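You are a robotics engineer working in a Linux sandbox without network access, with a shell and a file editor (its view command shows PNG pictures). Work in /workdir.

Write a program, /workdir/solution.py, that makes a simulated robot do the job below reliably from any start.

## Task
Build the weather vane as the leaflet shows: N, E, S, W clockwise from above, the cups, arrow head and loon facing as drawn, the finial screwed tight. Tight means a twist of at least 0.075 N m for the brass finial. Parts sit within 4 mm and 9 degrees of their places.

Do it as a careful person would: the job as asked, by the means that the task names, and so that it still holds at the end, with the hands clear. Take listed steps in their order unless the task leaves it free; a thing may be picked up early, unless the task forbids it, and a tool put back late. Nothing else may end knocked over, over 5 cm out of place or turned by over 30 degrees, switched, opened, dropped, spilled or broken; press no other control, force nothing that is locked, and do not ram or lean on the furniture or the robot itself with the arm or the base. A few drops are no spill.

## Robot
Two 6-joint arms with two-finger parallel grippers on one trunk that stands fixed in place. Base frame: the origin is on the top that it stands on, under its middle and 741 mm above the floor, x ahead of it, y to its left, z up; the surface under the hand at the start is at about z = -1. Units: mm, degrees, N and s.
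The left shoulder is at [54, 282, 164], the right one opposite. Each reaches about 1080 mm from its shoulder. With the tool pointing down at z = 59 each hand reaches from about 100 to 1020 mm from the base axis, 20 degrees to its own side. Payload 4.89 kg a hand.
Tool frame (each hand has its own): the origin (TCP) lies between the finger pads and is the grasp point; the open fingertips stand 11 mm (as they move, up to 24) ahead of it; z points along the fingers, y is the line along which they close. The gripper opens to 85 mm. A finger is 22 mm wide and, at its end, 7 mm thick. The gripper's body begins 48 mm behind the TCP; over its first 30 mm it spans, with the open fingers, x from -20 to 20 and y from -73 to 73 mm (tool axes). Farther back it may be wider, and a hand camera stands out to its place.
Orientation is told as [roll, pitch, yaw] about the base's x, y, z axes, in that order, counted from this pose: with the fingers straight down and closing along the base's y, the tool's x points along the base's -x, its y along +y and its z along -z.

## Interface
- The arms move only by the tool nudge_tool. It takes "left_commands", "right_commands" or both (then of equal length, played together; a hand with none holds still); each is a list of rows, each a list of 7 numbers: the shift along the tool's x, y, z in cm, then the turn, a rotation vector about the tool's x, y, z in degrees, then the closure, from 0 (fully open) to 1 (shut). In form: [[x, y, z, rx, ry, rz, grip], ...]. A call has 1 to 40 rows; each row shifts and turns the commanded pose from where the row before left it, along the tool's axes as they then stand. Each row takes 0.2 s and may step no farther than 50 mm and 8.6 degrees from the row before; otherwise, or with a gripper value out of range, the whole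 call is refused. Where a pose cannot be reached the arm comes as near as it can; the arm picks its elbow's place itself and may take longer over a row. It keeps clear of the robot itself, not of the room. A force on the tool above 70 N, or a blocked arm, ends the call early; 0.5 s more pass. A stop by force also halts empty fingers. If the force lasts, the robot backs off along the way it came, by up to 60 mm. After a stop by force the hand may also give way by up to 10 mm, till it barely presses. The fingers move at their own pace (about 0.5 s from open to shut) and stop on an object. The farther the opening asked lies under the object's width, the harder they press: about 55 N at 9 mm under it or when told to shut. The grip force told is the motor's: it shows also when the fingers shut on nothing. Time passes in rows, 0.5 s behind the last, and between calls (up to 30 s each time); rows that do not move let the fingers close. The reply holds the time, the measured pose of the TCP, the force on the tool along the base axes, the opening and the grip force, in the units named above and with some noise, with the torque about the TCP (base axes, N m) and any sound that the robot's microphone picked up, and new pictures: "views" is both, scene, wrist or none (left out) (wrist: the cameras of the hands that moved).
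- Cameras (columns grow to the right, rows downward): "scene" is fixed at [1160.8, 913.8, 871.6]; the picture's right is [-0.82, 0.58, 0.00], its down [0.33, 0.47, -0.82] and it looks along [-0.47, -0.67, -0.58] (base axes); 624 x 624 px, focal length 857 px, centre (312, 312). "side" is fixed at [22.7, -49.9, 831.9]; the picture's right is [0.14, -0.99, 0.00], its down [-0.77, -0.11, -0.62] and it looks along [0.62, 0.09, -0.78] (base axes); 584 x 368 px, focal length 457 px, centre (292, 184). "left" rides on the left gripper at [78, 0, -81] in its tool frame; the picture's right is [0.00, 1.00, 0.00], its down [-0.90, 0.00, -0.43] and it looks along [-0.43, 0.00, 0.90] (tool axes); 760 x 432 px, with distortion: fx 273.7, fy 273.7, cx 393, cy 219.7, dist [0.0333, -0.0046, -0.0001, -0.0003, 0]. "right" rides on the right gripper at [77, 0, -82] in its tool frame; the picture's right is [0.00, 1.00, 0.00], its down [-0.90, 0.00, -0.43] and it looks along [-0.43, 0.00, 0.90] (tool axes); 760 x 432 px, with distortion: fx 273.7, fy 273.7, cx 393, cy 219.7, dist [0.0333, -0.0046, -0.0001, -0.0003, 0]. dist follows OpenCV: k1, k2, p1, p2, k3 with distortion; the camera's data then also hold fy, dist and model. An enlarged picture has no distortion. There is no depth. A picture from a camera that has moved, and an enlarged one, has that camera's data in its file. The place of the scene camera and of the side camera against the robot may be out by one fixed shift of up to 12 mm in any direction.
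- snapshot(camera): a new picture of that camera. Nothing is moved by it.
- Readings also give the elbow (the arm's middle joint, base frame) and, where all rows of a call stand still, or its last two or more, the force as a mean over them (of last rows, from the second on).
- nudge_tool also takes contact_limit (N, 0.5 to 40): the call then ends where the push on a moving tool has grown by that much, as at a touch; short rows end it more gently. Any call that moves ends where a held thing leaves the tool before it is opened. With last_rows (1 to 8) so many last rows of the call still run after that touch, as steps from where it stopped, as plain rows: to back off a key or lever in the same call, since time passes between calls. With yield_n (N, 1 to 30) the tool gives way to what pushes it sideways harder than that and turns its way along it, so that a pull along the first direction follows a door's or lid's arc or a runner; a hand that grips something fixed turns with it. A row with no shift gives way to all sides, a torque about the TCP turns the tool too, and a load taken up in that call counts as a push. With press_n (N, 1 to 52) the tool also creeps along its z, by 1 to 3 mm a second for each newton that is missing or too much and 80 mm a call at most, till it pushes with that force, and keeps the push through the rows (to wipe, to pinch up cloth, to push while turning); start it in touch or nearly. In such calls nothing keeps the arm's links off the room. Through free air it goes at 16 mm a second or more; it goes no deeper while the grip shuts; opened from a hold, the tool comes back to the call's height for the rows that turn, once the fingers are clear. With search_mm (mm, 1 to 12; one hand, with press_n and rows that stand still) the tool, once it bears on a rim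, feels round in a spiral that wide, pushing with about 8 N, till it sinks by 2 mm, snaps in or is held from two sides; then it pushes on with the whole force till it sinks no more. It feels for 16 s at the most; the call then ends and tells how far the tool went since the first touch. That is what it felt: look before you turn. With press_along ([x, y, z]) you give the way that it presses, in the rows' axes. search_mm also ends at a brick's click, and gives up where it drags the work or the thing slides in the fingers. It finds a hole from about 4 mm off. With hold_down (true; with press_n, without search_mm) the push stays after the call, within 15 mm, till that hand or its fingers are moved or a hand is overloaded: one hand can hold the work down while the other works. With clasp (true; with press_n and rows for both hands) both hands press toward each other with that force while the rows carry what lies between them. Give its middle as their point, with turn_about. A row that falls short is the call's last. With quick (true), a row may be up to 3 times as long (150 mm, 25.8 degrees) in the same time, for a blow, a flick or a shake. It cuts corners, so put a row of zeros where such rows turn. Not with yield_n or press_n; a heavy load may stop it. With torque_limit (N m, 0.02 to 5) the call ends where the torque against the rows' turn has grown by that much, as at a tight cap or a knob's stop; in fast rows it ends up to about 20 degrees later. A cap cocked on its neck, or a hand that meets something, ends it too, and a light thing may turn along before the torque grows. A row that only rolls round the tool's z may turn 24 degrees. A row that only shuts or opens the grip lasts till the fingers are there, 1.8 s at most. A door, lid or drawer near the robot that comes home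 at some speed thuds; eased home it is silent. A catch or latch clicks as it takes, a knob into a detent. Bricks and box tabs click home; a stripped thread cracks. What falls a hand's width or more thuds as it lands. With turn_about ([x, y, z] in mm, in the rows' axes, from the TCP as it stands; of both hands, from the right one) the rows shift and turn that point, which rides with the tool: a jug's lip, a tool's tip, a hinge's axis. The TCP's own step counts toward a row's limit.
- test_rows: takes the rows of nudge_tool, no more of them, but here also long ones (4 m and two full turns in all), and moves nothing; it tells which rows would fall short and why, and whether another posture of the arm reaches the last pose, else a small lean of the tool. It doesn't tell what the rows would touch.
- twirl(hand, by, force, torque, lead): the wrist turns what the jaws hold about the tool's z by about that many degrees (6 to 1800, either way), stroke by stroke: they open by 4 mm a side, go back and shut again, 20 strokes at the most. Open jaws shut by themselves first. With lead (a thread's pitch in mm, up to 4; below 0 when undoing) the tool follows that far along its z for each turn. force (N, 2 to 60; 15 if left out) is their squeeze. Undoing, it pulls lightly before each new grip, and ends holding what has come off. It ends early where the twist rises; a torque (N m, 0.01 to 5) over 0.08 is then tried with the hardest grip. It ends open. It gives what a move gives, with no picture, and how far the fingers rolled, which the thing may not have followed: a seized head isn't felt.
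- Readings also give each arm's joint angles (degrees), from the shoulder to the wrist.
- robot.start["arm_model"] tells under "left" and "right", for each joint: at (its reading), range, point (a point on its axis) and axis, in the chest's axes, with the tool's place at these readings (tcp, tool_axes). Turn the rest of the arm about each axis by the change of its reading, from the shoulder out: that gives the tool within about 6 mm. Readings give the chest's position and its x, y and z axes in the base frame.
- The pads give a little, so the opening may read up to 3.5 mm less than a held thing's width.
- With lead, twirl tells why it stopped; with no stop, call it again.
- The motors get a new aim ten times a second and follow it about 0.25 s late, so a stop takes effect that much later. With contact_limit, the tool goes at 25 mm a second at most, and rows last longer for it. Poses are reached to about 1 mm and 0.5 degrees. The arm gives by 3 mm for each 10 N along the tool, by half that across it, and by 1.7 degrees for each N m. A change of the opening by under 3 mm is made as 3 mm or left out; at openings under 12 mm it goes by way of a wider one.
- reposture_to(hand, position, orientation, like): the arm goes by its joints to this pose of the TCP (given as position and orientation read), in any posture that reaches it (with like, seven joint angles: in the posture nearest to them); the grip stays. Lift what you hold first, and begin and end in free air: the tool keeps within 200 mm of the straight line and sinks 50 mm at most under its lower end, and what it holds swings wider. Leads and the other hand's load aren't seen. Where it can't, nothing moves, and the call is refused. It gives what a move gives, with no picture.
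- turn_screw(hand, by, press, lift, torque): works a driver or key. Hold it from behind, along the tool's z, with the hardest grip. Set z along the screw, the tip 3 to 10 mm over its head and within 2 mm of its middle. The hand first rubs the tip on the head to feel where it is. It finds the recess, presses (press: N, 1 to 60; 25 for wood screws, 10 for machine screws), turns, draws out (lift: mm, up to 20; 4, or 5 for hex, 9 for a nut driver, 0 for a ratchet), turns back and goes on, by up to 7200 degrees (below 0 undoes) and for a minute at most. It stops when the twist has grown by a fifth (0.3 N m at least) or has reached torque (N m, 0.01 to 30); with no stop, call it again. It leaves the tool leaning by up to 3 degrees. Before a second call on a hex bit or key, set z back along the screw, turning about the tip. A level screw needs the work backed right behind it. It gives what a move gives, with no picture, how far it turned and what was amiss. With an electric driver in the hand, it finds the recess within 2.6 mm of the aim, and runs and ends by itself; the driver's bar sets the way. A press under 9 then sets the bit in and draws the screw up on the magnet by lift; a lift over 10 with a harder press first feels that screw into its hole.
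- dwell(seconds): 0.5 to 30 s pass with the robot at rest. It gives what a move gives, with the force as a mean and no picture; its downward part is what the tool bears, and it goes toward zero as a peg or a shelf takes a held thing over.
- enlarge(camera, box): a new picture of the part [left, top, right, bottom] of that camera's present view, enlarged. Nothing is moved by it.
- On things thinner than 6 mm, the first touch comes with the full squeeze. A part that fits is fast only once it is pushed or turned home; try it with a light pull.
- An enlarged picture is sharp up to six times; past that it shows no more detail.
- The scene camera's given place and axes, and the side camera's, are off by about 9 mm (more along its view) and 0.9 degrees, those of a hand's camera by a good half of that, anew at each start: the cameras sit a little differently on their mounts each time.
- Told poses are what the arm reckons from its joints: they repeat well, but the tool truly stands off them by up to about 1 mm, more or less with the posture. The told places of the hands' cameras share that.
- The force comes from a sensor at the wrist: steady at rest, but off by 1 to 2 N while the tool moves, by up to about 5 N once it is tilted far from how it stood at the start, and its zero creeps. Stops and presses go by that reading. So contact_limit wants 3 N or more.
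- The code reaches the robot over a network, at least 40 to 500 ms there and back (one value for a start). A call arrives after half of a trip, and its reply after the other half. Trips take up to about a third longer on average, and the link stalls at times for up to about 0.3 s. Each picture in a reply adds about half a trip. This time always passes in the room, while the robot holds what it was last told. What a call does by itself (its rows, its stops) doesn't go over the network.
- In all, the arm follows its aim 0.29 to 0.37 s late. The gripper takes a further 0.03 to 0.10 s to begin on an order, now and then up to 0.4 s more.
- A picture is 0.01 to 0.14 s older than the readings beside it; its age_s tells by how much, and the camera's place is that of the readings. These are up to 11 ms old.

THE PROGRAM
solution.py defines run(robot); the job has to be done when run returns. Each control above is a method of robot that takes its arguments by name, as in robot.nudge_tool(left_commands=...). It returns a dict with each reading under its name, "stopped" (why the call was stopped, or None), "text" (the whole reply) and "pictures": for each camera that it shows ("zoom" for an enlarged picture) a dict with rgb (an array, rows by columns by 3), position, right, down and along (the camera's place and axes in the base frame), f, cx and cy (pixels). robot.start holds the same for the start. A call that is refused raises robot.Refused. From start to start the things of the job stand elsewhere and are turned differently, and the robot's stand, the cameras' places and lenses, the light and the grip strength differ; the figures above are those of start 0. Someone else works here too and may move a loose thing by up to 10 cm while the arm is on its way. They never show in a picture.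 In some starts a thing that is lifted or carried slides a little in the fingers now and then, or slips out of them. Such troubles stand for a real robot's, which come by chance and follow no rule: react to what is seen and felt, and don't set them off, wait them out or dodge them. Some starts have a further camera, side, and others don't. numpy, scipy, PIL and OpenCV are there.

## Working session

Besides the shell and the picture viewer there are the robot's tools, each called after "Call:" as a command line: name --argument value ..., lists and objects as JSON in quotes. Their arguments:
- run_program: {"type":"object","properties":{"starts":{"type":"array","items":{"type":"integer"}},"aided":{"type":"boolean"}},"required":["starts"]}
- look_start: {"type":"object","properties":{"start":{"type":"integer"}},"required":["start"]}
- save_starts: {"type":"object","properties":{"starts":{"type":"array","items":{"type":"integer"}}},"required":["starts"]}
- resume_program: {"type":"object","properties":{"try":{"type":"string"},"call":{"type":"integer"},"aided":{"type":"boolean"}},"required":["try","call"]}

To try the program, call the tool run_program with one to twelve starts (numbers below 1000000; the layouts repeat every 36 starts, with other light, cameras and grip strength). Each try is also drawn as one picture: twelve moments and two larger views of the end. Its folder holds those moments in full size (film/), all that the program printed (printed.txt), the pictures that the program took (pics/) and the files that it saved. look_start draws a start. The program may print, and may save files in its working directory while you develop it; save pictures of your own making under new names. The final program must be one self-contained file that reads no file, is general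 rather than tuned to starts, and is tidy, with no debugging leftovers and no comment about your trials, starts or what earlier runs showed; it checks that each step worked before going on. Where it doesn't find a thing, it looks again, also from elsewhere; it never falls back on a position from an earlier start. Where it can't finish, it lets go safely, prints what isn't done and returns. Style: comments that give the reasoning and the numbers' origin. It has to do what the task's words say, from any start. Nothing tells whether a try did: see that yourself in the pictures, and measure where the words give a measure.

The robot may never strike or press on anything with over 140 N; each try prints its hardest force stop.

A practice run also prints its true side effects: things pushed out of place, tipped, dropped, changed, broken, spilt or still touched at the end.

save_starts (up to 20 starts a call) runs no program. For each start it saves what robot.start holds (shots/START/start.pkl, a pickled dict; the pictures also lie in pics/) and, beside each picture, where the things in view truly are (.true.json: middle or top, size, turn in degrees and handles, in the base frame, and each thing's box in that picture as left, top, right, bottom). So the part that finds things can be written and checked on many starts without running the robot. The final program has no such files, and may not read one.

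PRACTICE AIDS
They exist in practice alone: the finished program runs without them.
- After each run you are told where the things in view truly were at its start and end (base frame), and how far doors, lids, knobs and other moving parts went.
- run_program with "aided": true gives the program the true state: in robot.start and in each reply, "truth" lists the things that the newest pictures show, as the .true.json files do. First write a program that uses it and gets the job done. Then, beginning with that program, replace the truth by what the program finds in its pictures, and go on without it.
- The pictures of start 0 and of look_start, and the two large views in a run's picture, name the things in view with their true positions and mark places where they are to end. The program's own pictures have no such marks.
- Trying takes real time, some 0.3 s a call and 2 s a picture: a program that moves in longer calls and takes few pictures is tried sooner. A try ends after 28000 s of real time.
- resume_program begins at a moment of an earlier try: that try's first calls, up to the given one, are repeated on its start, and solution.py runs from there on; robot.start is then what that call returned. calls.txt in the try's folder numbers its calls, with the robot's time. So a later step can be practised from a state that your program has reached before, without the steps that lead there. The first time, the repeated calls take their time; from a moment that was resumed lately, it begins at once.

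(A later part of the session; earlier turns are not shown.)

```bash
        """Two close views tell whether the part is there, and just how it lies, leaning or not."""
        part.place = place
        sights = list(islice(self.sights(part, margin=20), 2))
        spots = round_about((*part.middle[:2], self.board[2, 3]), 32, 2)
        part.place = None
        places = [place] + [guess for view, _ in sights for guess in self.guesses(view, part, spots, (), 1.8, 1)]
        places += [place @ spin(180) for place in places if is_upright(place) and part.fold == 1]
        fits = [refine([(view, screens + part.footing(place)) for view, screens in sights], part.shape, place,
                       ANY_WAY, narrowing(6)) for place in places] if len(sights) == 2 else []
        place, score = max(fits, key=lambda fit: fit[1], default=(None, 0))
        for view, _ in sights * bool(fits): log("  confirm", part.name, sorted(fit[1] for fit in fits)[::-1][:6], inverse(self.board) @ place, view, part.shape, place)  # dev
        if score > SURE + 0.05:
            part.place = part.last_seen = place
        return part.place is not None
''')
sub('a_geometry.py',('import islice, product','import chain, islice, product'))
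sub('e_world.py',('''        chain = room.arm.chain
        angles = chain.solve(tool)
        strain = (((angles - chain.range.mean(1)) / np.ptp(chain.range, axis=1)) ** 2).sum()
        wrist = chain.forward(angles)[1][3:, 2].min()
''','''        angles, limits = room.arm.chain.solve(tool), room.arm.chain.range
        strain = (((angles - limits.mean(1)) / np.ptp(limits, axis=1)) ** 2).sum()
        wrist = room.arm.chain.forward(angles)[1][3:, 2].min()
'''))
open('src/g_build.py','w').write('''

# ------------------------------------------------------------------------------------------------
# Building
# ------------------------------------------------------------------------------------------------

HOVER = 12.0  # a part waits this high over the mast's tip or a socket's mouth
DROP = 5.0  # where the fingers have no room, a part that is well in may fall the last bit
STROKE = 35  # the fingers may roll this far from square to the bar before they near the loon's beak
TIGHT = 0.125  # N m: the 0.075 asked for, and five times the error of a mean reading


class Job(Bench):
    def persist(self, action, *arguments, tries=3):
        """Do something, and after a mishap try again."""
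        for left in reversed(range(tries)):
            try:
                return action(*arguments)
            except Mishap as mishap:
                log("!!", str(mishap))  # dev
                snap(self, "_%d" % _calls[0])  # dev
                self.take_stock()
                if not left:
                    raise
                print(f"Trying again, since {mishap}.")

    def take_stock(self):
        """Let things come to rest, feel whether the load is still there, and back off from a tight spot."""
        reply = self.robot.dwell(seconds=3)
        for arm in self.arms:
            arm.read(reply)
            if arm.load and not arm.feels_something():
                part = arm.load.part
                part.last_seen, arm.load = arm.tool @ arm.load.held, None
                log("!! lost at", inverse(self.board) @ part.last_seen)  # dev
                arm.open_to(arm.gap + 2 * PLAY)
                if part.is_over_target(part.last_seen):
                    part.place = part.target
            if self.room(arm).clearance(arm.tool) < 2:
                arm.follow([shifted(arm.tool, (0, 0, 30))], contact_limit=5)

    def measure_foot(self):
        self.find_foot()
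        self.calibrate(self.right)
        self.find_leaflet()
        self.calibrate(self.left)

    def prepare(self):
        for arm in self.arms:
            arm.go(shifted(arm.tool, (0, 0, 450 - arm.tool[2, 3])), self.parking(arm), speed=240)
        self.persist(self.find_leaflet)
        self.persist(self.measure_foot)
        self.leaflet_home = self.leaflet.place
        for design, (_, carrier, seat) in zip(designs(), steps()):
            carrier = next(thing for thing in (self.foot, *self.parts) if thing.name == carrier)
            self.parts.append(Part(design, self.scale, carrier, seat))
        self.persist(self.survey)

    # Taking a part, and setting it down

    def plan(self, arm, part, targets, depth):
        self.make_room(arm)
        self.park(self.other(arm))
        # A part that has rolled off the board lies lower by the board's thickness.
        level = self.board[2, 3] - BOARD * (part.corners[:, 2].min() < self.board[2, 3] - BOARD / 2)
        plan = choose_grasp(self.room(arm, [part], level), part, targets, depth + HOVER)
        log("plan", part.name, arm.side, *(("tilts", tilt_of(plan.pick @ plan.grasp), tilt_of(plan.put @ plan.grasp), "cam", (plan.pick @ plan.grasp)[2, 0], "width", plan.width, "pinch", plan.pinch) if plan else ()))  # dev
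        return plan

    def take(self, part, plan):
        arm, part.place = plan.arm, plan.pick
        self.travel(arm, shifted(plan.pick @ plan.grasp, (0, 0, RISE)))
        arm.open_to(plan.width + 2 * PLAY)
        sight = self.sight(arm, part)
        place, score = refine([sight], part.shape, part.place, ON_LEVEL)
        log("  close", score, inverse(part.place) @ place, sight[0], part.shape, place)  # dev
        if score < SURE:
            part.place = None
            raise Mishap(f"the {part.name} is no longer where it was")
        part.place = part.last_seen = place
        tool = place @ plan.grasp
        arm.follow([shifted(tool, (0, 0, RISE - 10)), tool], contact_limit=5)
        is_down = distance(arm.tool, tool)[0] < 3
        if is_down:
            arm.settle(tool)
            arm.open_to(plan.width - 9)  # the full squeeze
        log("  shut", arm.gap, plan.width, inverse(tool) @ arm.tool, arm.force)  # dev
        if not (is_down and arm.feels_something() and arm.gap < plan.width + 3):
            arm.open_to(plan.width + 2 * PLAY)
            arm.go(shifted(tool, (0, 0, RISE)), speed=50)
            part.place = None
            raise Mishap(f"the fingers missed the {part.name}")
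        arm.load, part.place = Load(part, inverse(arm.tool) @ place, plan.pinch), None
        arm.go(shifted(arm.tool, (0, 0, 30)), speed=40)

    def see_load(self, arm):
        """Measure how the part sits in the fingers. Tells whether it could be made out.

        One camera judges distance poorly, so the part counts as having slid only where that fits
        the picture clearly better. It slides in the plane of the pads.
        """
        load = arm.load
        shape, frame, place = load.part.shape, arm.tool @ pose(load.pinch), arm.tool @ load.held
        sights = [(arm.look(carry(place, shape.corners), margin=12), [(fingers_shape(round(arm.gap)), arm.tool)])]
        place, score = refine(sights, shape, place, (0.3, 1, 0.3, 0.3, 0.3, 0.5), frame=frame)
        log("  held", score, inverse(arm.tool) @ place @ inverse(load.held), arm.gap, sights[0][0], shape, place)  # dev
        for shifts, turns in (([0], (0, 8, -8)), ((0, 8, -8), (0, 12, -12, 24, -24))):
            starts = [frame @ pose((x, 0, z), (0, turn, 0)) @ inverse(frame) @ arm.tool @ load.held
                      for x, z, turn in product(shifts, shifts, turns)]
            slid, better = best_fit(sights, shape, starts, (4, 1, 4, 1.5, 8, 3), narrowing(6), frame)
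            log("  free", better, inverse(frame) @ slid @ inverse(load.held) @ pose(load.pinch), *(("!! slid", sights[0][0], shape, slid) if better > score + 0.06 else ()))  # dev
            if better > score + 0.06:
                place, score = slid, better
            if score > SURE + 0.05:
                break
        if score > SURE:
            load.held = inverse(arm.tool) @ place
        return score > SURE

    def lower(self, arm, target, depth):
        """Let the load down from over the target till it bears. Tells how far short (mm) it stays."""
        seat = target @ inverse(arm.load.held)
        entry = shifted(seat, (0, 0, depth + 4))
        arm.go(shifted(seat, (0, 0, depth + HOVER)), entry, speed=50)
        arm.settle(entry)
        # Slowly where it enters and where it comes to bear: a stop takes a third of a second.
        for height, speed in ((max(depth - 6, 5), 6), (5, 25), (-1.5, 6)):
            way = seat[2, 3] + height - arm.tool[2, 3]
            stopped = way < -2 and arm.follow([shifted(arm.tool, (0, 0, way))], speed, contact_limit=6)
            log("  down", height, inverse(target) @ arm.tool @ arm.load.held, arm.force, arm.gap)  # dev
            if stopped:
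                break
        return (arm.tool - seat)[2, 3]

    def let_go(self, arm, rise):
        part = arm.load.part
        part.last_seen, arm.load = arm.tool @ arm.load.held, None
        arm.open_to(arm.gap + 2 * PLAY)
        back = arm.tool @ pose((0, 0, -12))
        arm.go(back, shifted(back, (0, 0, 15)), speed=50)
        arm.go(shifted(back, (0, 0, max(rise, RISE))), speed=120)

    def set_down(self, arm, place):
        """Put the load on the table, or back into its holder."""
        part = arm.load.part
        self.travel(arm, shifted(place @ inverse(arm.load.held), (0, 0, PEG + HOVER + 8)))
        self.see_load(arm)
        self.lower(arm, place, PEG)
        self.let_go(arm, 0)
        part.place = place

    def shift(self, part):
        """Bring a part that can't be taken to its place as it lies into the open, upright if it will stand."""
        taken = cKDTree(self.room(self.worker, [part]).cloud[:, :2])
        spots = grid(self.board, (-320, 321), (-130, 101), 20)
        spot = spots[np.argmax(taken.query(spots[:, :2])[0] - np.linalg.norm(spots - part.middle, axis=1) / 8)]
        as_it_lies = max(part.rests, key=lambda rest: rest[2, :3] @ part.place[2, :3])
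        for arm, rest in product(self.nearest_first(part.middle), [np.eye(4)] * (not part.stand) + [as_it_lies]):
            rest = shifted(rest, carry(rest, part.shape.middle) * (-1, -1, 0))
            plan = self.plan(arm, part, [pose(spot) @ spin(yaw) @ rest for yaw in range(0, 360, 15)], PEG)
            if plan:
                self.take(part, plan)
                self.set_down(arm, plan.put)
                if not self.confirm(part, plan.put):
                    raise Mishap(f"the {part.name} didn't stay where it was set down")
                return
        raise Mishap(f"there is no way to grasp the {part.name}")

    def fetch(self, part):
        """Take it so that it can be brought to its place."""
        for _ in range(3):
            for arm, drop in product(self.nearest_first(part.middle)[:1], (0, DROP)):
                target = shifted(part.target, (0, 0, drop))
                plan = self.plan(arm, part, part.lookalikes(target), part.depth - drop)
                if plan:
                    turn = inverse(target) @ plan.put
                    plan.grasp, plan.pick = turn @ plan.grasp, plan.pick @ inverse(turn)
                    self.take(part, plan)
                    return
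            self.shift(part)
        raise Mishap(f"there is no way to bring the {part.name} to its place")

    # Putting a part on the vane

    def lookout(self, arm, hover, carrier):
        """A pose near the hovering one from which the camera sees past the load to foot and carrier."""
        room, options = self.room(arm), []
        back = unit(hover[:3, 0] * (-1, -1, 0))
        offsets = [away * back for away in (0, 40, 80, 120, 160, -60)] + [y * hover[:3, 1] for y in (50, -50, 90, -90)]
        for offset in (offset + up * UP for offset in offsets for up in (20, 60)):
            tool = shifted(hover, offset)
            if room.clearance(tool) > 14:
                shown = min(self.shown(arm, self.foot, tool), 0.5) + min(self.shown(arm, carrier, tool), 0.6)
                options.append((shown - np.linalg.norm(offset) / 600, tool))
        return max(options, key=lambda option: option[0], default=(0, hover))[1]

    def see_vane(self, arm, *things):
        """The foot is loose, and the arms turn on the mast."""
        for thing in dict.fromkeys(things):
            if not self.track(arm, thing, *((ON_LEVEL, 4, 120) if thing is self.foot else (ON_MAST, 8, 0))):
                raise Mishap(f"the {thing.name} is not to be seen")

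    def put(self, arm):
        load, part = arm.load, arm.load.part

        def over(height):
            return shifted(part.target @ inverse(load.held), (0, 0, height))

        self.travel(arm, self.lookout(arm, over(part.depth + HOVER), part.carrier))
        self.see_vane(arm, self.foot, part.carrier)
        self.travel(arm, over(part.depth + HOVER + 8))
        if not arm.feels_something() or not self.see_load(arm):
            raise Mishap(f"the {part.name} isn't in the fingers as it was")
        room, hand = self.room(arm), hand_shape(round(arm.gap))
        blocked = [height + 1 for height in (*range(8), *np.arange(8, part.depth + HOVER, 8))
                   if room.round_shape(hand, over(height)) < 0.3 or room.round_arm(over(height)) < -8]
        drop = max(blocked, default=0)
        if drop > DROP + 2:
            raise Mishap(f"the {part.name} has slid too far in the fingers")
        short = drop + self.lower(arm, shifted(part.target, (0, 0, drop)), part.depth - drop)
        if not arm.feels_something():
            raise Mishap(f"the {part.name} slipped out")
        # The finial stays on the mast's tip till it is turned.
        if short > (part.depth + 2.5 if part.name == "finial" else max(drop + 1.5, DROP)):
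            arm.go(shifted(arm.tool, (0, 0, part.depth + HOVER - short)), speed=30)
            raise Mishap(f"the {part.name} caught {short:.0f} mm over its place")
        if part.name == "finial":
            mast = pose(part.target[:3, 3])
            turned_on = [mast @ spin(-yaw) @ inverse(mast) @ arm.tool for yaw in range(0, STROKE + 1, 5)]
            hand = hand_shape(round(arm.gap + 2 * PLAY))
            arm.go(arm.tool, *takewhile(lambda tool: room.round_shape(hand, tool) > 2, turned_on))
        self.let_go(arm, part.depth + HOVER)
        part.place = part.target

    def screw(self, arm, finial):
        """Turn the finial home in short strokes; twirl's long ones would sweep the loon round."""
        finial.place = shifted(finial.target, (0, 0, finial.depth))
        if not self.track(arm, finial, (0.7, 0.7, 5, 1, 1, 0), 6):
            finial.place = None
            raise Mishap("the finial isn't on the mast")
        width, bar = finial.pinches[0][2], next(part for part in self.parts if part.name == "bar")
        # The pads end 3 mm over its seat, off the bar's hub; it slides down between them as it turns.
        ways = [pose(finial.target[:3, 3]) @ spin(yaw_of(bar.place) + yaw) @ pose((0, 0, fingertip(width) + 3))
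                @ STRAIGHT_DOWN for yaw in (0, 180)]
        ways = [tool for tool in ways if all(arm.chain.solve(tool @ spin(yaw)) is not None
                                             for yaw in range(-STROKE, STROKE + 1, 5))]
        if not ways:
            raise Mishap("the wrist can't roll far enough over the finial")
        square_on = min(ways, key=lambda tool: distance(tool, arm.tool)[1])
        self.travel(arm, shifted(square_on, (0, 0, RISE)))
        arm.open_to(width + 8)
        arm.go(square_on, contact_limit=5)
        for stroke in range(55):
            arm.go(square_on @ spin(-STROKE), speed=20)
            arm.open_to(width - 3)  # a light squeeze: the pads slip before the thread can strip
            # Its 9 mm of thread at 1.25 mm a turn take 37 strokes; the last ones go slowly.
            rows = 9 if stroke < 32 else 20
            stopped = arm.send([spin(2 * STROKE / rows)] * rows, torque_limit=0.07)
            log("  stroke", inverse(square_on) @ arm.tool, arm.force, arm.twist, arm.gap)  # dev
            is_there = arm.feels_something()
            twist = self.tighten(arm, square_on @ spin(STROKE)) if stopped and is_there else 0
            arm.open_to(width + 8)
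            if twist > TIGHT:
                twist -= arm.mean_twist()  # the sensor's zero creeps
            if twist > TIGHT or not is_there:
                break
        arm.go(square_on, shifted(square_on, (0, 0, RISE)), speed=50)
        finial.place = finial.target
        if twist <= TIGHT:
            raise Mishap("the finial doesn't come tight")
        print(f"The finial is tight, at {twist:.2f} N m.")

    @staticmethod
    def tighten(arm, end):
        """Turn on degree by degree, and tell the twist reached. A push of 7 N keeps the foot from turning."""
        arm.send([pose((0, 0, 1))] * 2)
        twists = []
        while distance(arm.tool, end)[1] > 2 and len(twists) < 2 * STROKE:
            arm.send([spin(0.5)] * 2)
            twists.append(arm.twist)
            log("  step", arm.twist, arm.force)  # dev
            if arm.twist > TIGHT + 0.03 or (len(twists) == 5 and np.mean(twists[1:]) < 0.05):
                break
        return arm.mean_twist()

    def check_seat(self, arm, part):
        if part.carrier is not self.foot:
            self.see_vane(arm, part.carrier)
        part.place = part.target
        part.seated = self.track(arm, part, IN_SEAT, 2)
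        if not part.seated:
            part.place = None
            raise Mishap(f"the {part.name} isn't at its place")

    def fit(self, part):
        """Go on with a step from wherever it stands."""
        if self.worker.load and self.worker.load.tries >= 2:
            self.set_down(self.worker, part.last_seen)
        if not self.worker.load:
            self.find_lost(part)
            if not part.is_over_target(part.place):
                self.fetch(part)
        if self.worker.load:
            self.worker.load.tries += 1
            self.put(self.worker)
        if part.name == "finial":
            self.screw(self.worker, part)
        self.check_seat(self.worker, part)

    def find_lost(self, first):
        """A part whose place isn't known may be in the hand's way, so all of them are sought."""
        for part in (first, *self.parts, *self.parts):
            if part.place is None:
                self.find(part)

    def inspect(self):
        """Look the finished vane over, and fit again what has come off."""
        for part in self.parts:
            if part.carrier is not self.foot and not self.track(self.worker, part, IN_SEAT, 3):
                part.place, part.seated = part.target, False
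                self.persist(self.fit, part, tries=6)

    def tidy_up(self):
        if self.worker.load:
            self.set_down(self.worker, self.worker.load.part.last_seen)
        if self.leaflet_home is not None:
            self.move_leaflet(self.leaflet_home)
        for arm in self.arms:
            self.park(arm)

    def build(self):
        self.prepare()
        for part in self.parts:
            if part.seated: continue  # dev
            snap(self)  # dev
            self.persist(self.fit, part, tries=8)
        self.inspect()

    def run(self):
        for stage in (self.build, lambda: self.persist(self.tidy_up)):
            try:
                stage()
            except (Mishap, self.robot.Refused) as mishap:
                print(f"Stopped, since {mishap}.")
        undone = [part.name for part in self.parts if not part.seated] if self.parts else ["all parts"]
        print(f"Not fitted: {', '.join(undone)}." if undone else "The weather vane is built.")


def run(robot):
    Job(robot).run()
''')
sub('a_geometry.py',('import chain, islice, product','import chain, islice, product, takewhile'))
sub('z_dev.py',("_calls[-1])]; return r","_calls[-1])]\n            for key in r:\n                if 'sound' in key or 'heard' in key or 'microph' in key: log('!! sound',key,r[key])\n            return r"))
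E
python3 build.py; python3 -m pyflakes solution.py 2>&1 | head
```

```text
1831 lines dev
python3.13: No module named pyflakes
```

```bash
cd /workdir && ls && wc -l src/*.py
```

```text
build.py
pics
runs
shots
solution.py
src
src_v1
src_v2
start0
w
  171 src/a_geometry.py
  202 src/b_parts.py
  235 src/c_vision.py
  226 src/d_arm.py
  183 src/e_world.py
  389 src/f_job.py
  350 src/g_build.py
   73 src/z_dev.py
 1829 total
```

```bash
cd /workdir && cat src/a_geometry.py src/b_parts.py
```

```text
from dataclasses import dataclass
from functools import cached_property, lru_cache, reduce
from itertools import chain, islice, product, takewhile

import cv2
import numpy as np
from scipy.optimize import linear_sum_assignment
from scipy.spatial import ConvexHull, cKDTree
from scipy.spatial.distance import cdist
from scipy.spatial.transform import Rotation

UP = np.array([0.0, 0.0, 1.0])


# ------------------------------------------------------------------------------------------------
# Poses: 4 x 4 matrices, in mm and degrees
# ------------------------------------------------------------------------------------------------

def pose(position=(0, 0, 0), turn=(0, 0, 0)):
    """A pose from a position and a rotation vector."""
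    matrix = np.eye(4)
    matrix[:3, :3] = cv2.Rodrigues(np.radians(np.asarray(turn, float)))[0]
    matrix[:3, 3] = position
    return matrix


def spin(yaw):
    return pose(turn=(0, 0, yaw))


def shifted(matrix, by):
    """The same pose, moved along the base's axes."""
    return pose(by) @ matrix


def inverse(matrix):
    return np.linalg.inv(matrix)


def carry(matrix, points):
    return np.asarray(points, float) @ matrix[:3, :3].T + matrix[:3, 3]


def turn_of(matrix):
    return Rotation.from_matrix(matrix[:3, :3]).as_rotvec(degrees=True)


def yaw_of(matrix):
    return np.degrees(np.arctan2(matrix[1, 0], matrix[0, 0]))


def angle_between(a, b):
    return np.degrees(np.arctan2(np.linalg.norm(np.cross(a, b)), np.dot(a, b)))


def unit(vector):
    return vector / np.linalg.norm(vector)


def wrap(angle, period=360.0):
    return (angle + period / 2) % period - period / 2


# ------------------------------------------------------------------------------------------------
# Shapes: unions of convex solids, each given by its corner points
# ------------------------------------------------------------------------------------------------

def box(x, y, z):
    """Each extent is a (from, to) pair, or a width about zero."""
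    x, y, z = [(-e / 2, e / 2) if np.isscalar(e) else e for e in (x, y, z)]
    return np.array([(a, b, c) for a in x for b in y for c in z], float)


def circle(radius, z, sides=36):
    angle = np.arange(sides) * 2 * np.pi / sides
    return np.column_stack([radius * np.cos(angle), radius * np.sin(angle), np.full(sides, z)])


def square(side, z):
    return np.array([(a * side / 2, b * side / 2, z) for a, b in ((1, 1), (-1, 1), (-1, -1), (1, -1))])


def turned(*profile, sides=36):
    """A solid of revolution about z, from (radius, height) pairs."""
    return np.vstack([circle(radius, z, sides) for radius, z in profile])


def plate(outline, thickness):
    """An upright plate from its (x, z) outline."""
    return np.array([(x, y, z) for x, z in outline for y in (-thickness / 2, thickness / 2)], float)


class Shape:
    """Convex solids, with sample points on every edge that a picture may show.

    `rims` are the outlines of holes, as (points, normal of the face that they lie on).
    """

    def __init__(self, solids, rims=(), scale=1.0, step=1.5):
        self.solids = [np.asarray(solid) * scale for solid in solids]
        self.planes, edges = [], []
        for solid in self.solids:
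            hull = ConvexHull(solid)
            self.planes.append(np.unique(hull.equations.round(5), axis=0))
            for face, (corners, others) in enumerate(zip(hull.simplices, hull.neighbors)):
                for k, other in enumerate(others):
                    n1, n2 = hull.equations[face, :3], hull.equations[other, :3]
                    if other > face and n1 @ n2 < 0.9999:
                        edges.append((*solid[np.delete(corners, k)], n1, n2, 0))
        for points, normal in rims:
            points = np.asarray(points) * scale
            edges += [(a, b, normal, normal, 1) for a, b in zip(points, np.roll(points, 1, 0))]
        a, b, n1, n2, rim = (np.array(column, float) for column in zip(*edges))
        length = np.linalg.norm(b - a, axis=1)
        count = np.maximum(1, np.round(length / step)).astype(int)
        edge = np.repeat(np.arange(len(a)), count)
        along = (np.concatenate([np.arange(n) for n in count]) + 0.5) / count[edge]
        points = a[edge] + along[:, None] * (b - a)[edge]
        n1, n2, rim = n1[edge], n2[edge], rim[edge] > 0
        # Where solids overlap, an edge is real only if one or three of the four quarters round it
        # are filled; with two it lies in a flat face, with four it is buried.
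        sharp = ((n1 * n2).sum(1) < 0.93) & ~rim
        out, across = n1 + n2, n1 - n2
        out /= np.linalg.norm(out, axis=1, keepdims=True)
        across /= np.linalg.norm(across, axis=1, keepdims=True) + 1e-9
        filled = sum(self.depth(points + 0.1 * way) > 0 for way in (out, -out, across, -across))
        keep = ~sharp | (filled % 2 == 1)
        self.points, self.n1, self.n2 = points[keep], n1[keep], n2[keep]
        self.tangents = ((b - a) / length[:, None])[edge][keep]
        self.lengths = (length / count)[edge][keep]
        self.sharp = (sharp | rim)[keep]
        self.corners = np.vstack(self.solids)
        self.middle = (self.corners.min(0) + self.corners.max(0)) / 2
        self.radius = np.linalg.norm(self.corners - self.middle, axis=1).max()

    @cached_property
    def skin(self):
        """Points all over the solids' faces, one for each 2 mm cube."""
        points = [self.points]
        for solid in self.solids:
            for triangle in solid[ConvexHull(solid).simplices]:
                n = int(np.ptp(triangle, axis=0).max() / 4) + 1
                shares = [(i, j, n - i - j) for i in range(n + 1) for j in range(n + 1 - i)]
                points.append(np.array(shares) @ triangle / n)
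        points = np.vstack(points)
        return points[np.unique((points / 2).round(), axis=0, return_index=True)[1]]

    def resting(self, side):
        """Its pose as it lies on the level 0, on the face of its hull that is towards this side."""
        planes = ConvexHull(self.corners).equations
        nearness = (planes[:, :3] @ side) / -(planes[:, :3] @ self.skin.mean(0) + planes[:, 3])
        *normal, offset = planes[nearness.argmax()]
        axis = np.cross(UP, normal) + (0, 1e-9, 0)
        return pose((0, 0, -offset), unit(axis) * angle_between(normal, -UP))

    def depth(self, points):
        """How far inside the shape each point lies; outside, minus a lower bound of its distance."""
        return -np.min([(points @ p[:, :3].T + p[:, 3]).max(1) for p in self.planes], axis=0)

    def hides(self, points, eye):
        """Which of the points the shape hides from the eye (all in the shape's frame)."""
        hidden = np.zeros(len(points), bool)
        for planes in self.planes:
            at_point = points @ planes[:, :3].T + planes[:, 3] + 0.08
            at_eye = planes[:, :3] @ eye + planes[:, 3] + 0.08
            with np.errstate(divide="ignore", invalid="ignore"):
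                cut = at_point / (at_point - at_eye)
            enter = np.where(at_point > at_eye, cut, 0).max(1)
            leave = np.where(at_point < at_eye, cut, 1).min(1)
            hidden |= enter < leave
        return hidden


# ------------------------------------------------------------------------------------------------
# The kit, as measured in enlarged pictures. All of it is larger or smaller by one factor, which
# the foot gives. A part's origin is where it bears on the part below.
# ------------------------------------------------------------------------------------------------

X_AXIS, Y_AXIS = np.eye(3)[:2]
MAST_TOP = 233.0
SOCKET = 14.0  # height of the arms' sockets and of the wooden holders
PEG = 12.5  # length of the square pegs that go into them
CARD, LEAN = 312.0, pose(turn=(-30, 0, 0))  # the leaflet's height and slant


@dataclass
class Design:
    name: str
    solids: list
    rims: list
    fold: int  # in how many turns about z it looks the same; 0 for a round part
    pinches: list  # where the pads may hold it, the best first: (centre, closing direction, width)
    sides: list  # on which of them it may come to lie when it falls
    stand: tuple = None  # what it is laid out on, as (solid, height)
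    length: float = 0.0  # of a part whose two ends are alike


def foot_solids():
    bolt = carry(spin(30), turned((4.8, 7.4), (4.8, 12), sides=6))
    return [np.vstack([square(126, 0), box(130, 130, (2, 7.4))]),
            turned((40.2, 7.4), (30, 14)), turned((30, 14), (27, 22)),
            turned((9.9, 22), (9.9, 75), (6.6, 79.5)),
            np.vstack([box(13.8, 13.8, (79.5, 88)), square(10.4, 94)]),
            turned((4.5, 94), (4.5, 222.5), (4.1, 224), (4.1, 231), (3, MAST_TOP), sides=18),
            *(bolt + corner for corner in square(100, 0))]


def leaflet_solids():
    """A card that leans back by 30 degrees from its lower edge, and the flap that it stands on."""
    return [carry(LEAN, box(436, (0, 2), (0, CARD))), box(436, (2, 150), (0, 2))]


def tube(name, radius, height):
    solid = turned((radius, 0), (radius, height - 0.6), (radius - 0.6, height))
    holds = np.arange(height - min(height / 2, 11), 0, -14)
    return Design(name, [solid], [(circle(5, height), UP), (circle(5, 0), -UP)], 0,
                  [((0, 0, z), Y_AXIS, 2 * radius) for z in holds], [X_AXIS], length=height)


def ball(name, radius, height, bore):
    angle = np.linspace(-1, 1, 13) * np.arcsin(height / 2 / radius)
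    solid = turned(*zip(radius * np.cos(angle), height / 2 + radius * np.sin(angle)))
    return Design(name, [solid], [(circle(bore, height), UP), (circle(bore, 0), -UP)], 0,
                  [((0, 0, height / 2), Y_AXIS, 2 * radius)],
                  [(np.cos(a), 0, np.sin(a)) for a in (angle[:6] + angle[1:7]) / 2], length=height)


def spider(name, count, length, hub, bore, pinches):
    """A hub with arms that end in sockets."""
    solids, rims = [hub], [(bore, UP)]
    for arm in (spin(360 * k / count) for k in range(count)):
        solids += [carry(arm, box((length - 9, length + 9), 18, (0, SOCKET))),
                   carry(arm, box((10, length - 9), 7.8, (0, 8)))]
        rims.append((carry(arm, square(12.4, SOCKET) + (length, 0, 0)), UP))
    return Design(name, solids, rims, count, pinches, [UP, Y_AXIS] if count == 2 else [UP])


def pegged(name, solids, fold, pinches, rims=(), sides=(Y_AXIS, -Y_AXIS)):
    """An ornament on a collar and a square peg. Lying flat, it can be taken by these too."""
    peg = np.vstack([box(10, 10, (1 - PEG, 0)), square(8, -PEG)])
    pinches = [*pinches, ((0, 6, 2), X_AXIS, 16), ((0, -6, 2), X_AXIS, 16), ((0, 0, -8), X_AXIS, 10)]
    return Design(name, [peg, box(16, 16, (0, 4)), *solids], list(rims), fold, pinches, list(sides),
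                  (box(18.8, 18.8, (0, SOCKET + 0.2)), SOCKET + 0.2))


def letter(name, *lines):
    """Strokes of 5.2 x 6 mm with eight-sided ends, on a bar."""
    end = carry(spin(22.5), circle(2.8, 0, 8))[:, :2]
    strokes = [plate(np.vstack([end + a, end + b]), 6) for line in lines for a, b in zip(line, line[1:])]
    return pegged(name, [box(30, 6, (4, 7)), box(16, 6, (7, 9.2)), *strokes], 2 if name == "W" else 1,
                  [((0, 0, 24), Y_AXIS, 6), ((0, 0, 5.5), X_AXIS, 30)])


def cup():
    angle = np.radians(np.arange(0, 90, 12))
    mouth = pose((0, 4, 23), (90, 0, 0))  # the dome points along -y
    return pegged("cup", [carry(mouth, turned(*zip(17 * np.cos(angle), 17 * np.sin(angle)))),
                          box(12, 4, (4, 8))],
                  1, [((0, -4.5, 21), Y_AXIS, 17), ((0, 2, 23), X_AXIS, 34)],
                  [(carry(mouth, circle(15.4, 0)), Y_AXIS)], (Y_AXIS, -Y_AXIS, X_AXIS, -X_AXIS))


def designs():
    hub = turned((12, 0), (12, 21.4), (11.4, 22))
    ring = tube("ring", 11, 8)
    ring.stand, ring.sides = (turned((8, 0), (8, 8)), 8.0), [-UP, X_AXIS]
    low, mid, top = 11.6, 24.6, 37.6
    loon = [[(-57.7, 16.9), (-39.7, 4), (29.9, 4), (38.8, 11.9), (33.3, 22.8), (5, 30.4), (-24.7, 28.8)],
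            [(20.9, 24.8), (34.5, 22), (33.2, 42.7), (20.3, 43.3)],
            [(33.2, 42.7), (20.3, 43.3), (18.2, 46.7), (21, 54.5), (29.7, 57.5), (60.7, 47.7)]]
    return [
        Design("skirt", [turned((28, 0), (28, 1.8), (15, 9)), turned((15, 9), (15, 20))],
               [(circle(10.4, 20), UP), (circle(10.4, 0), -UP)], 0, [((0, 0, 16), Y_AXIS, 30)], [UP, X_AXIS + UP]),
        ball("large ball", 24, 38, 10.4),
        # The arms stand on the hub's flats, so the pads take it by two corners.
        spider("cross", 4, 80, box(32, 32, (0, 14)), square(14.3, 14),
               [((0, 0, 8), unit(X_AXIS + Y_AXIS), 45.2)]),
        letter("N", [(-11, low), (-11, top), (11, low), (11, top)]),
        letter("E", [(10, low), (-10, low), (-10, top), (10, top)], [(-10, mid), (5.7, mid)]),
        letter("S", [(10, top), (-6, top), (-10, top - 6.4), (-6, mid + 0.5), (6, mid - 0.5),
                     (10, low + 6.4), (6, low), (-10, low)]),
        letter("W", [(-14.3, top), (-7.7, low), (0, 31), (7.7, low), (14.3, top)]),
        tube("sleeve", 11, 50),
        spider("rotor", 3, 60, hub, circle(5, 22), [((0, 0, 16), Y_AXIS, 24), ((0, 0, 16), X_AXIS, 24)]),
        cup(), cup(), cup(),
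        ball("small ball", 16, 25.8, 5),
        ring,
        spider("bar", 2, 90, hub, circle(5, 22), [((0, 0, 12), Y_AXIS, 24), ((0, 0, 17), X_AXIS, 24)]),
        pegged("loon", [plate(outline, 5) for outline in loon], 1, [((0, 0, 18), Y_AXIS, 5)]),
        pegged("arrow", [plate([(-14, 4), (-14, 33.6), (40, 19)], 6), box(12, 5.6, (4, 12))], 1,
               [((0, 0, 19), Y_AXIS, 6), ((13, 0, 19), X_AXIS, 54)]),
        Design("finial", [turned((12.2, 0), (12.2, 11.2)), turned((11, 11.2), (5, 15.3)),
                          turned((5, 15.3), (7, 21.2), (1.2, 35))], [], 0,
               [((0, 0, 5.6), Y_AXIS, 24.4)], [(1, 0, -0.3), (1, 0, 0.6)]),
    ]


def steps():
    """The leaflet's steps in their order: (part, the part that carries it, its place on that).

    The foot's x is east and its y north. A ring of arms is turned as drawn, and so is what stands
    on it: the letters read outwards, the cups' domes lead clockwise, loon and arrow face one way.
    """
    def on_mast(name, z, yaw=0):
        return name, "foot", pose((0, 0, z)) @ spin(yaw)

    def on_arm(name, carrier, length, bearing, yaw=0):
        return name, carrier, spin(bearing) @ pose((length, 0, SOCKET)) @ spin(yaw)

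    return [on_mast("skirt", 22), on_mast("large ball", 42), on_mast("cross", 80),
            *(on_arm(name, "cross", 80, bearing) for name, bearing in zip("NESW", (90, 0, -90, 180))),
            on_mast("sleeve", 94), on_mast("rotor", 144, -90),
            *(on_arm("cup", "rotor", 60, bearing) for bearing in (0, 120, -120)),
            on_mast("small ball", 166), on_mast("ring", 192), on_mast("bar", 200),
            on_arm("loon", "bar", 90, 180, 180), on_arm("arrow", "bar", 90, 0),
            on_mast("finial", 224)]


class Thing:
    """Something on the table: its shape, and its place as last seen (None while that is unknown)."""

    def __init__(self, name, shape, place=None, fold=1, carrier=None):
        self.name, self.shape, self.place, self.fold, self.carrier = name, shape, place, fold, carrier

    @property
    def middle(self):
        return carry(self.place, self.shape.middle)

    @property
    def corners(self):
        return carry(self.place, self.shape.corners)


def is_upright(place):
    return angle_between(place[:3, 2], UP) < 25


class Part(Thing):
    def __init__(self, design, scale, carrier, seat):
        super().__init__(design.name, Shape(design.solids, design.rims, scale), None, design.fold, carrier)
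        self.seat = shifted(seat, (scale - 1) * seat[:3, 3])
        # How far it slides down the mast, or into its socket
        self.depth = scale * (MAST_TOP - seat[2, 3] if carrier.name == "foot" else PEG)
        self.pinches = [(np.multiply(centre, scale), way, width * scale) for centre, way, width in design.pinches]
        self.flips = [np.eye(4)] + [pose((0, 0, design.length * scale), (0, 180, 0))] * (design.length > 0)
        self.stand, laid_out = None, np.eye(4)
        if design.stand:
            solid, height = design.stand
            self.stand, laid_out = Thing("stand", Shape([solid], scale=scale)), pose((0, 0, height * scale))
        self.rests = [laid_out] + [self.shape.resting(side) for side in design.sides]
        self.last_seen = None
        self.seated = False

    @property
    def target(self):
        return self.carrier.place @ self.seat

    def is_over_target(self, place):
        return is_upright(place) and np.linalg.norm((place - self.target)[:2, 3]) < 6

    def footing(self, place):
        """The stand that hides its lower end where it is laid out, as a list of (shape, pose)."""
        return [(self.stand.shape, place @ inverse(self.rests[0]))] if self.stand and is_upright(place) else []

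    def stands_at(self, place):
        self.place = self.last_seen = place
        for _, where in self.footing(place):
            self.stand.place = where

    def lookalikes(self, place):
        """The poses, turned about its own z, that are the same as this one to look at."""
        count = self.fold or 24
        return [place @ spin(360 * k / count) for k in range(count)]
```

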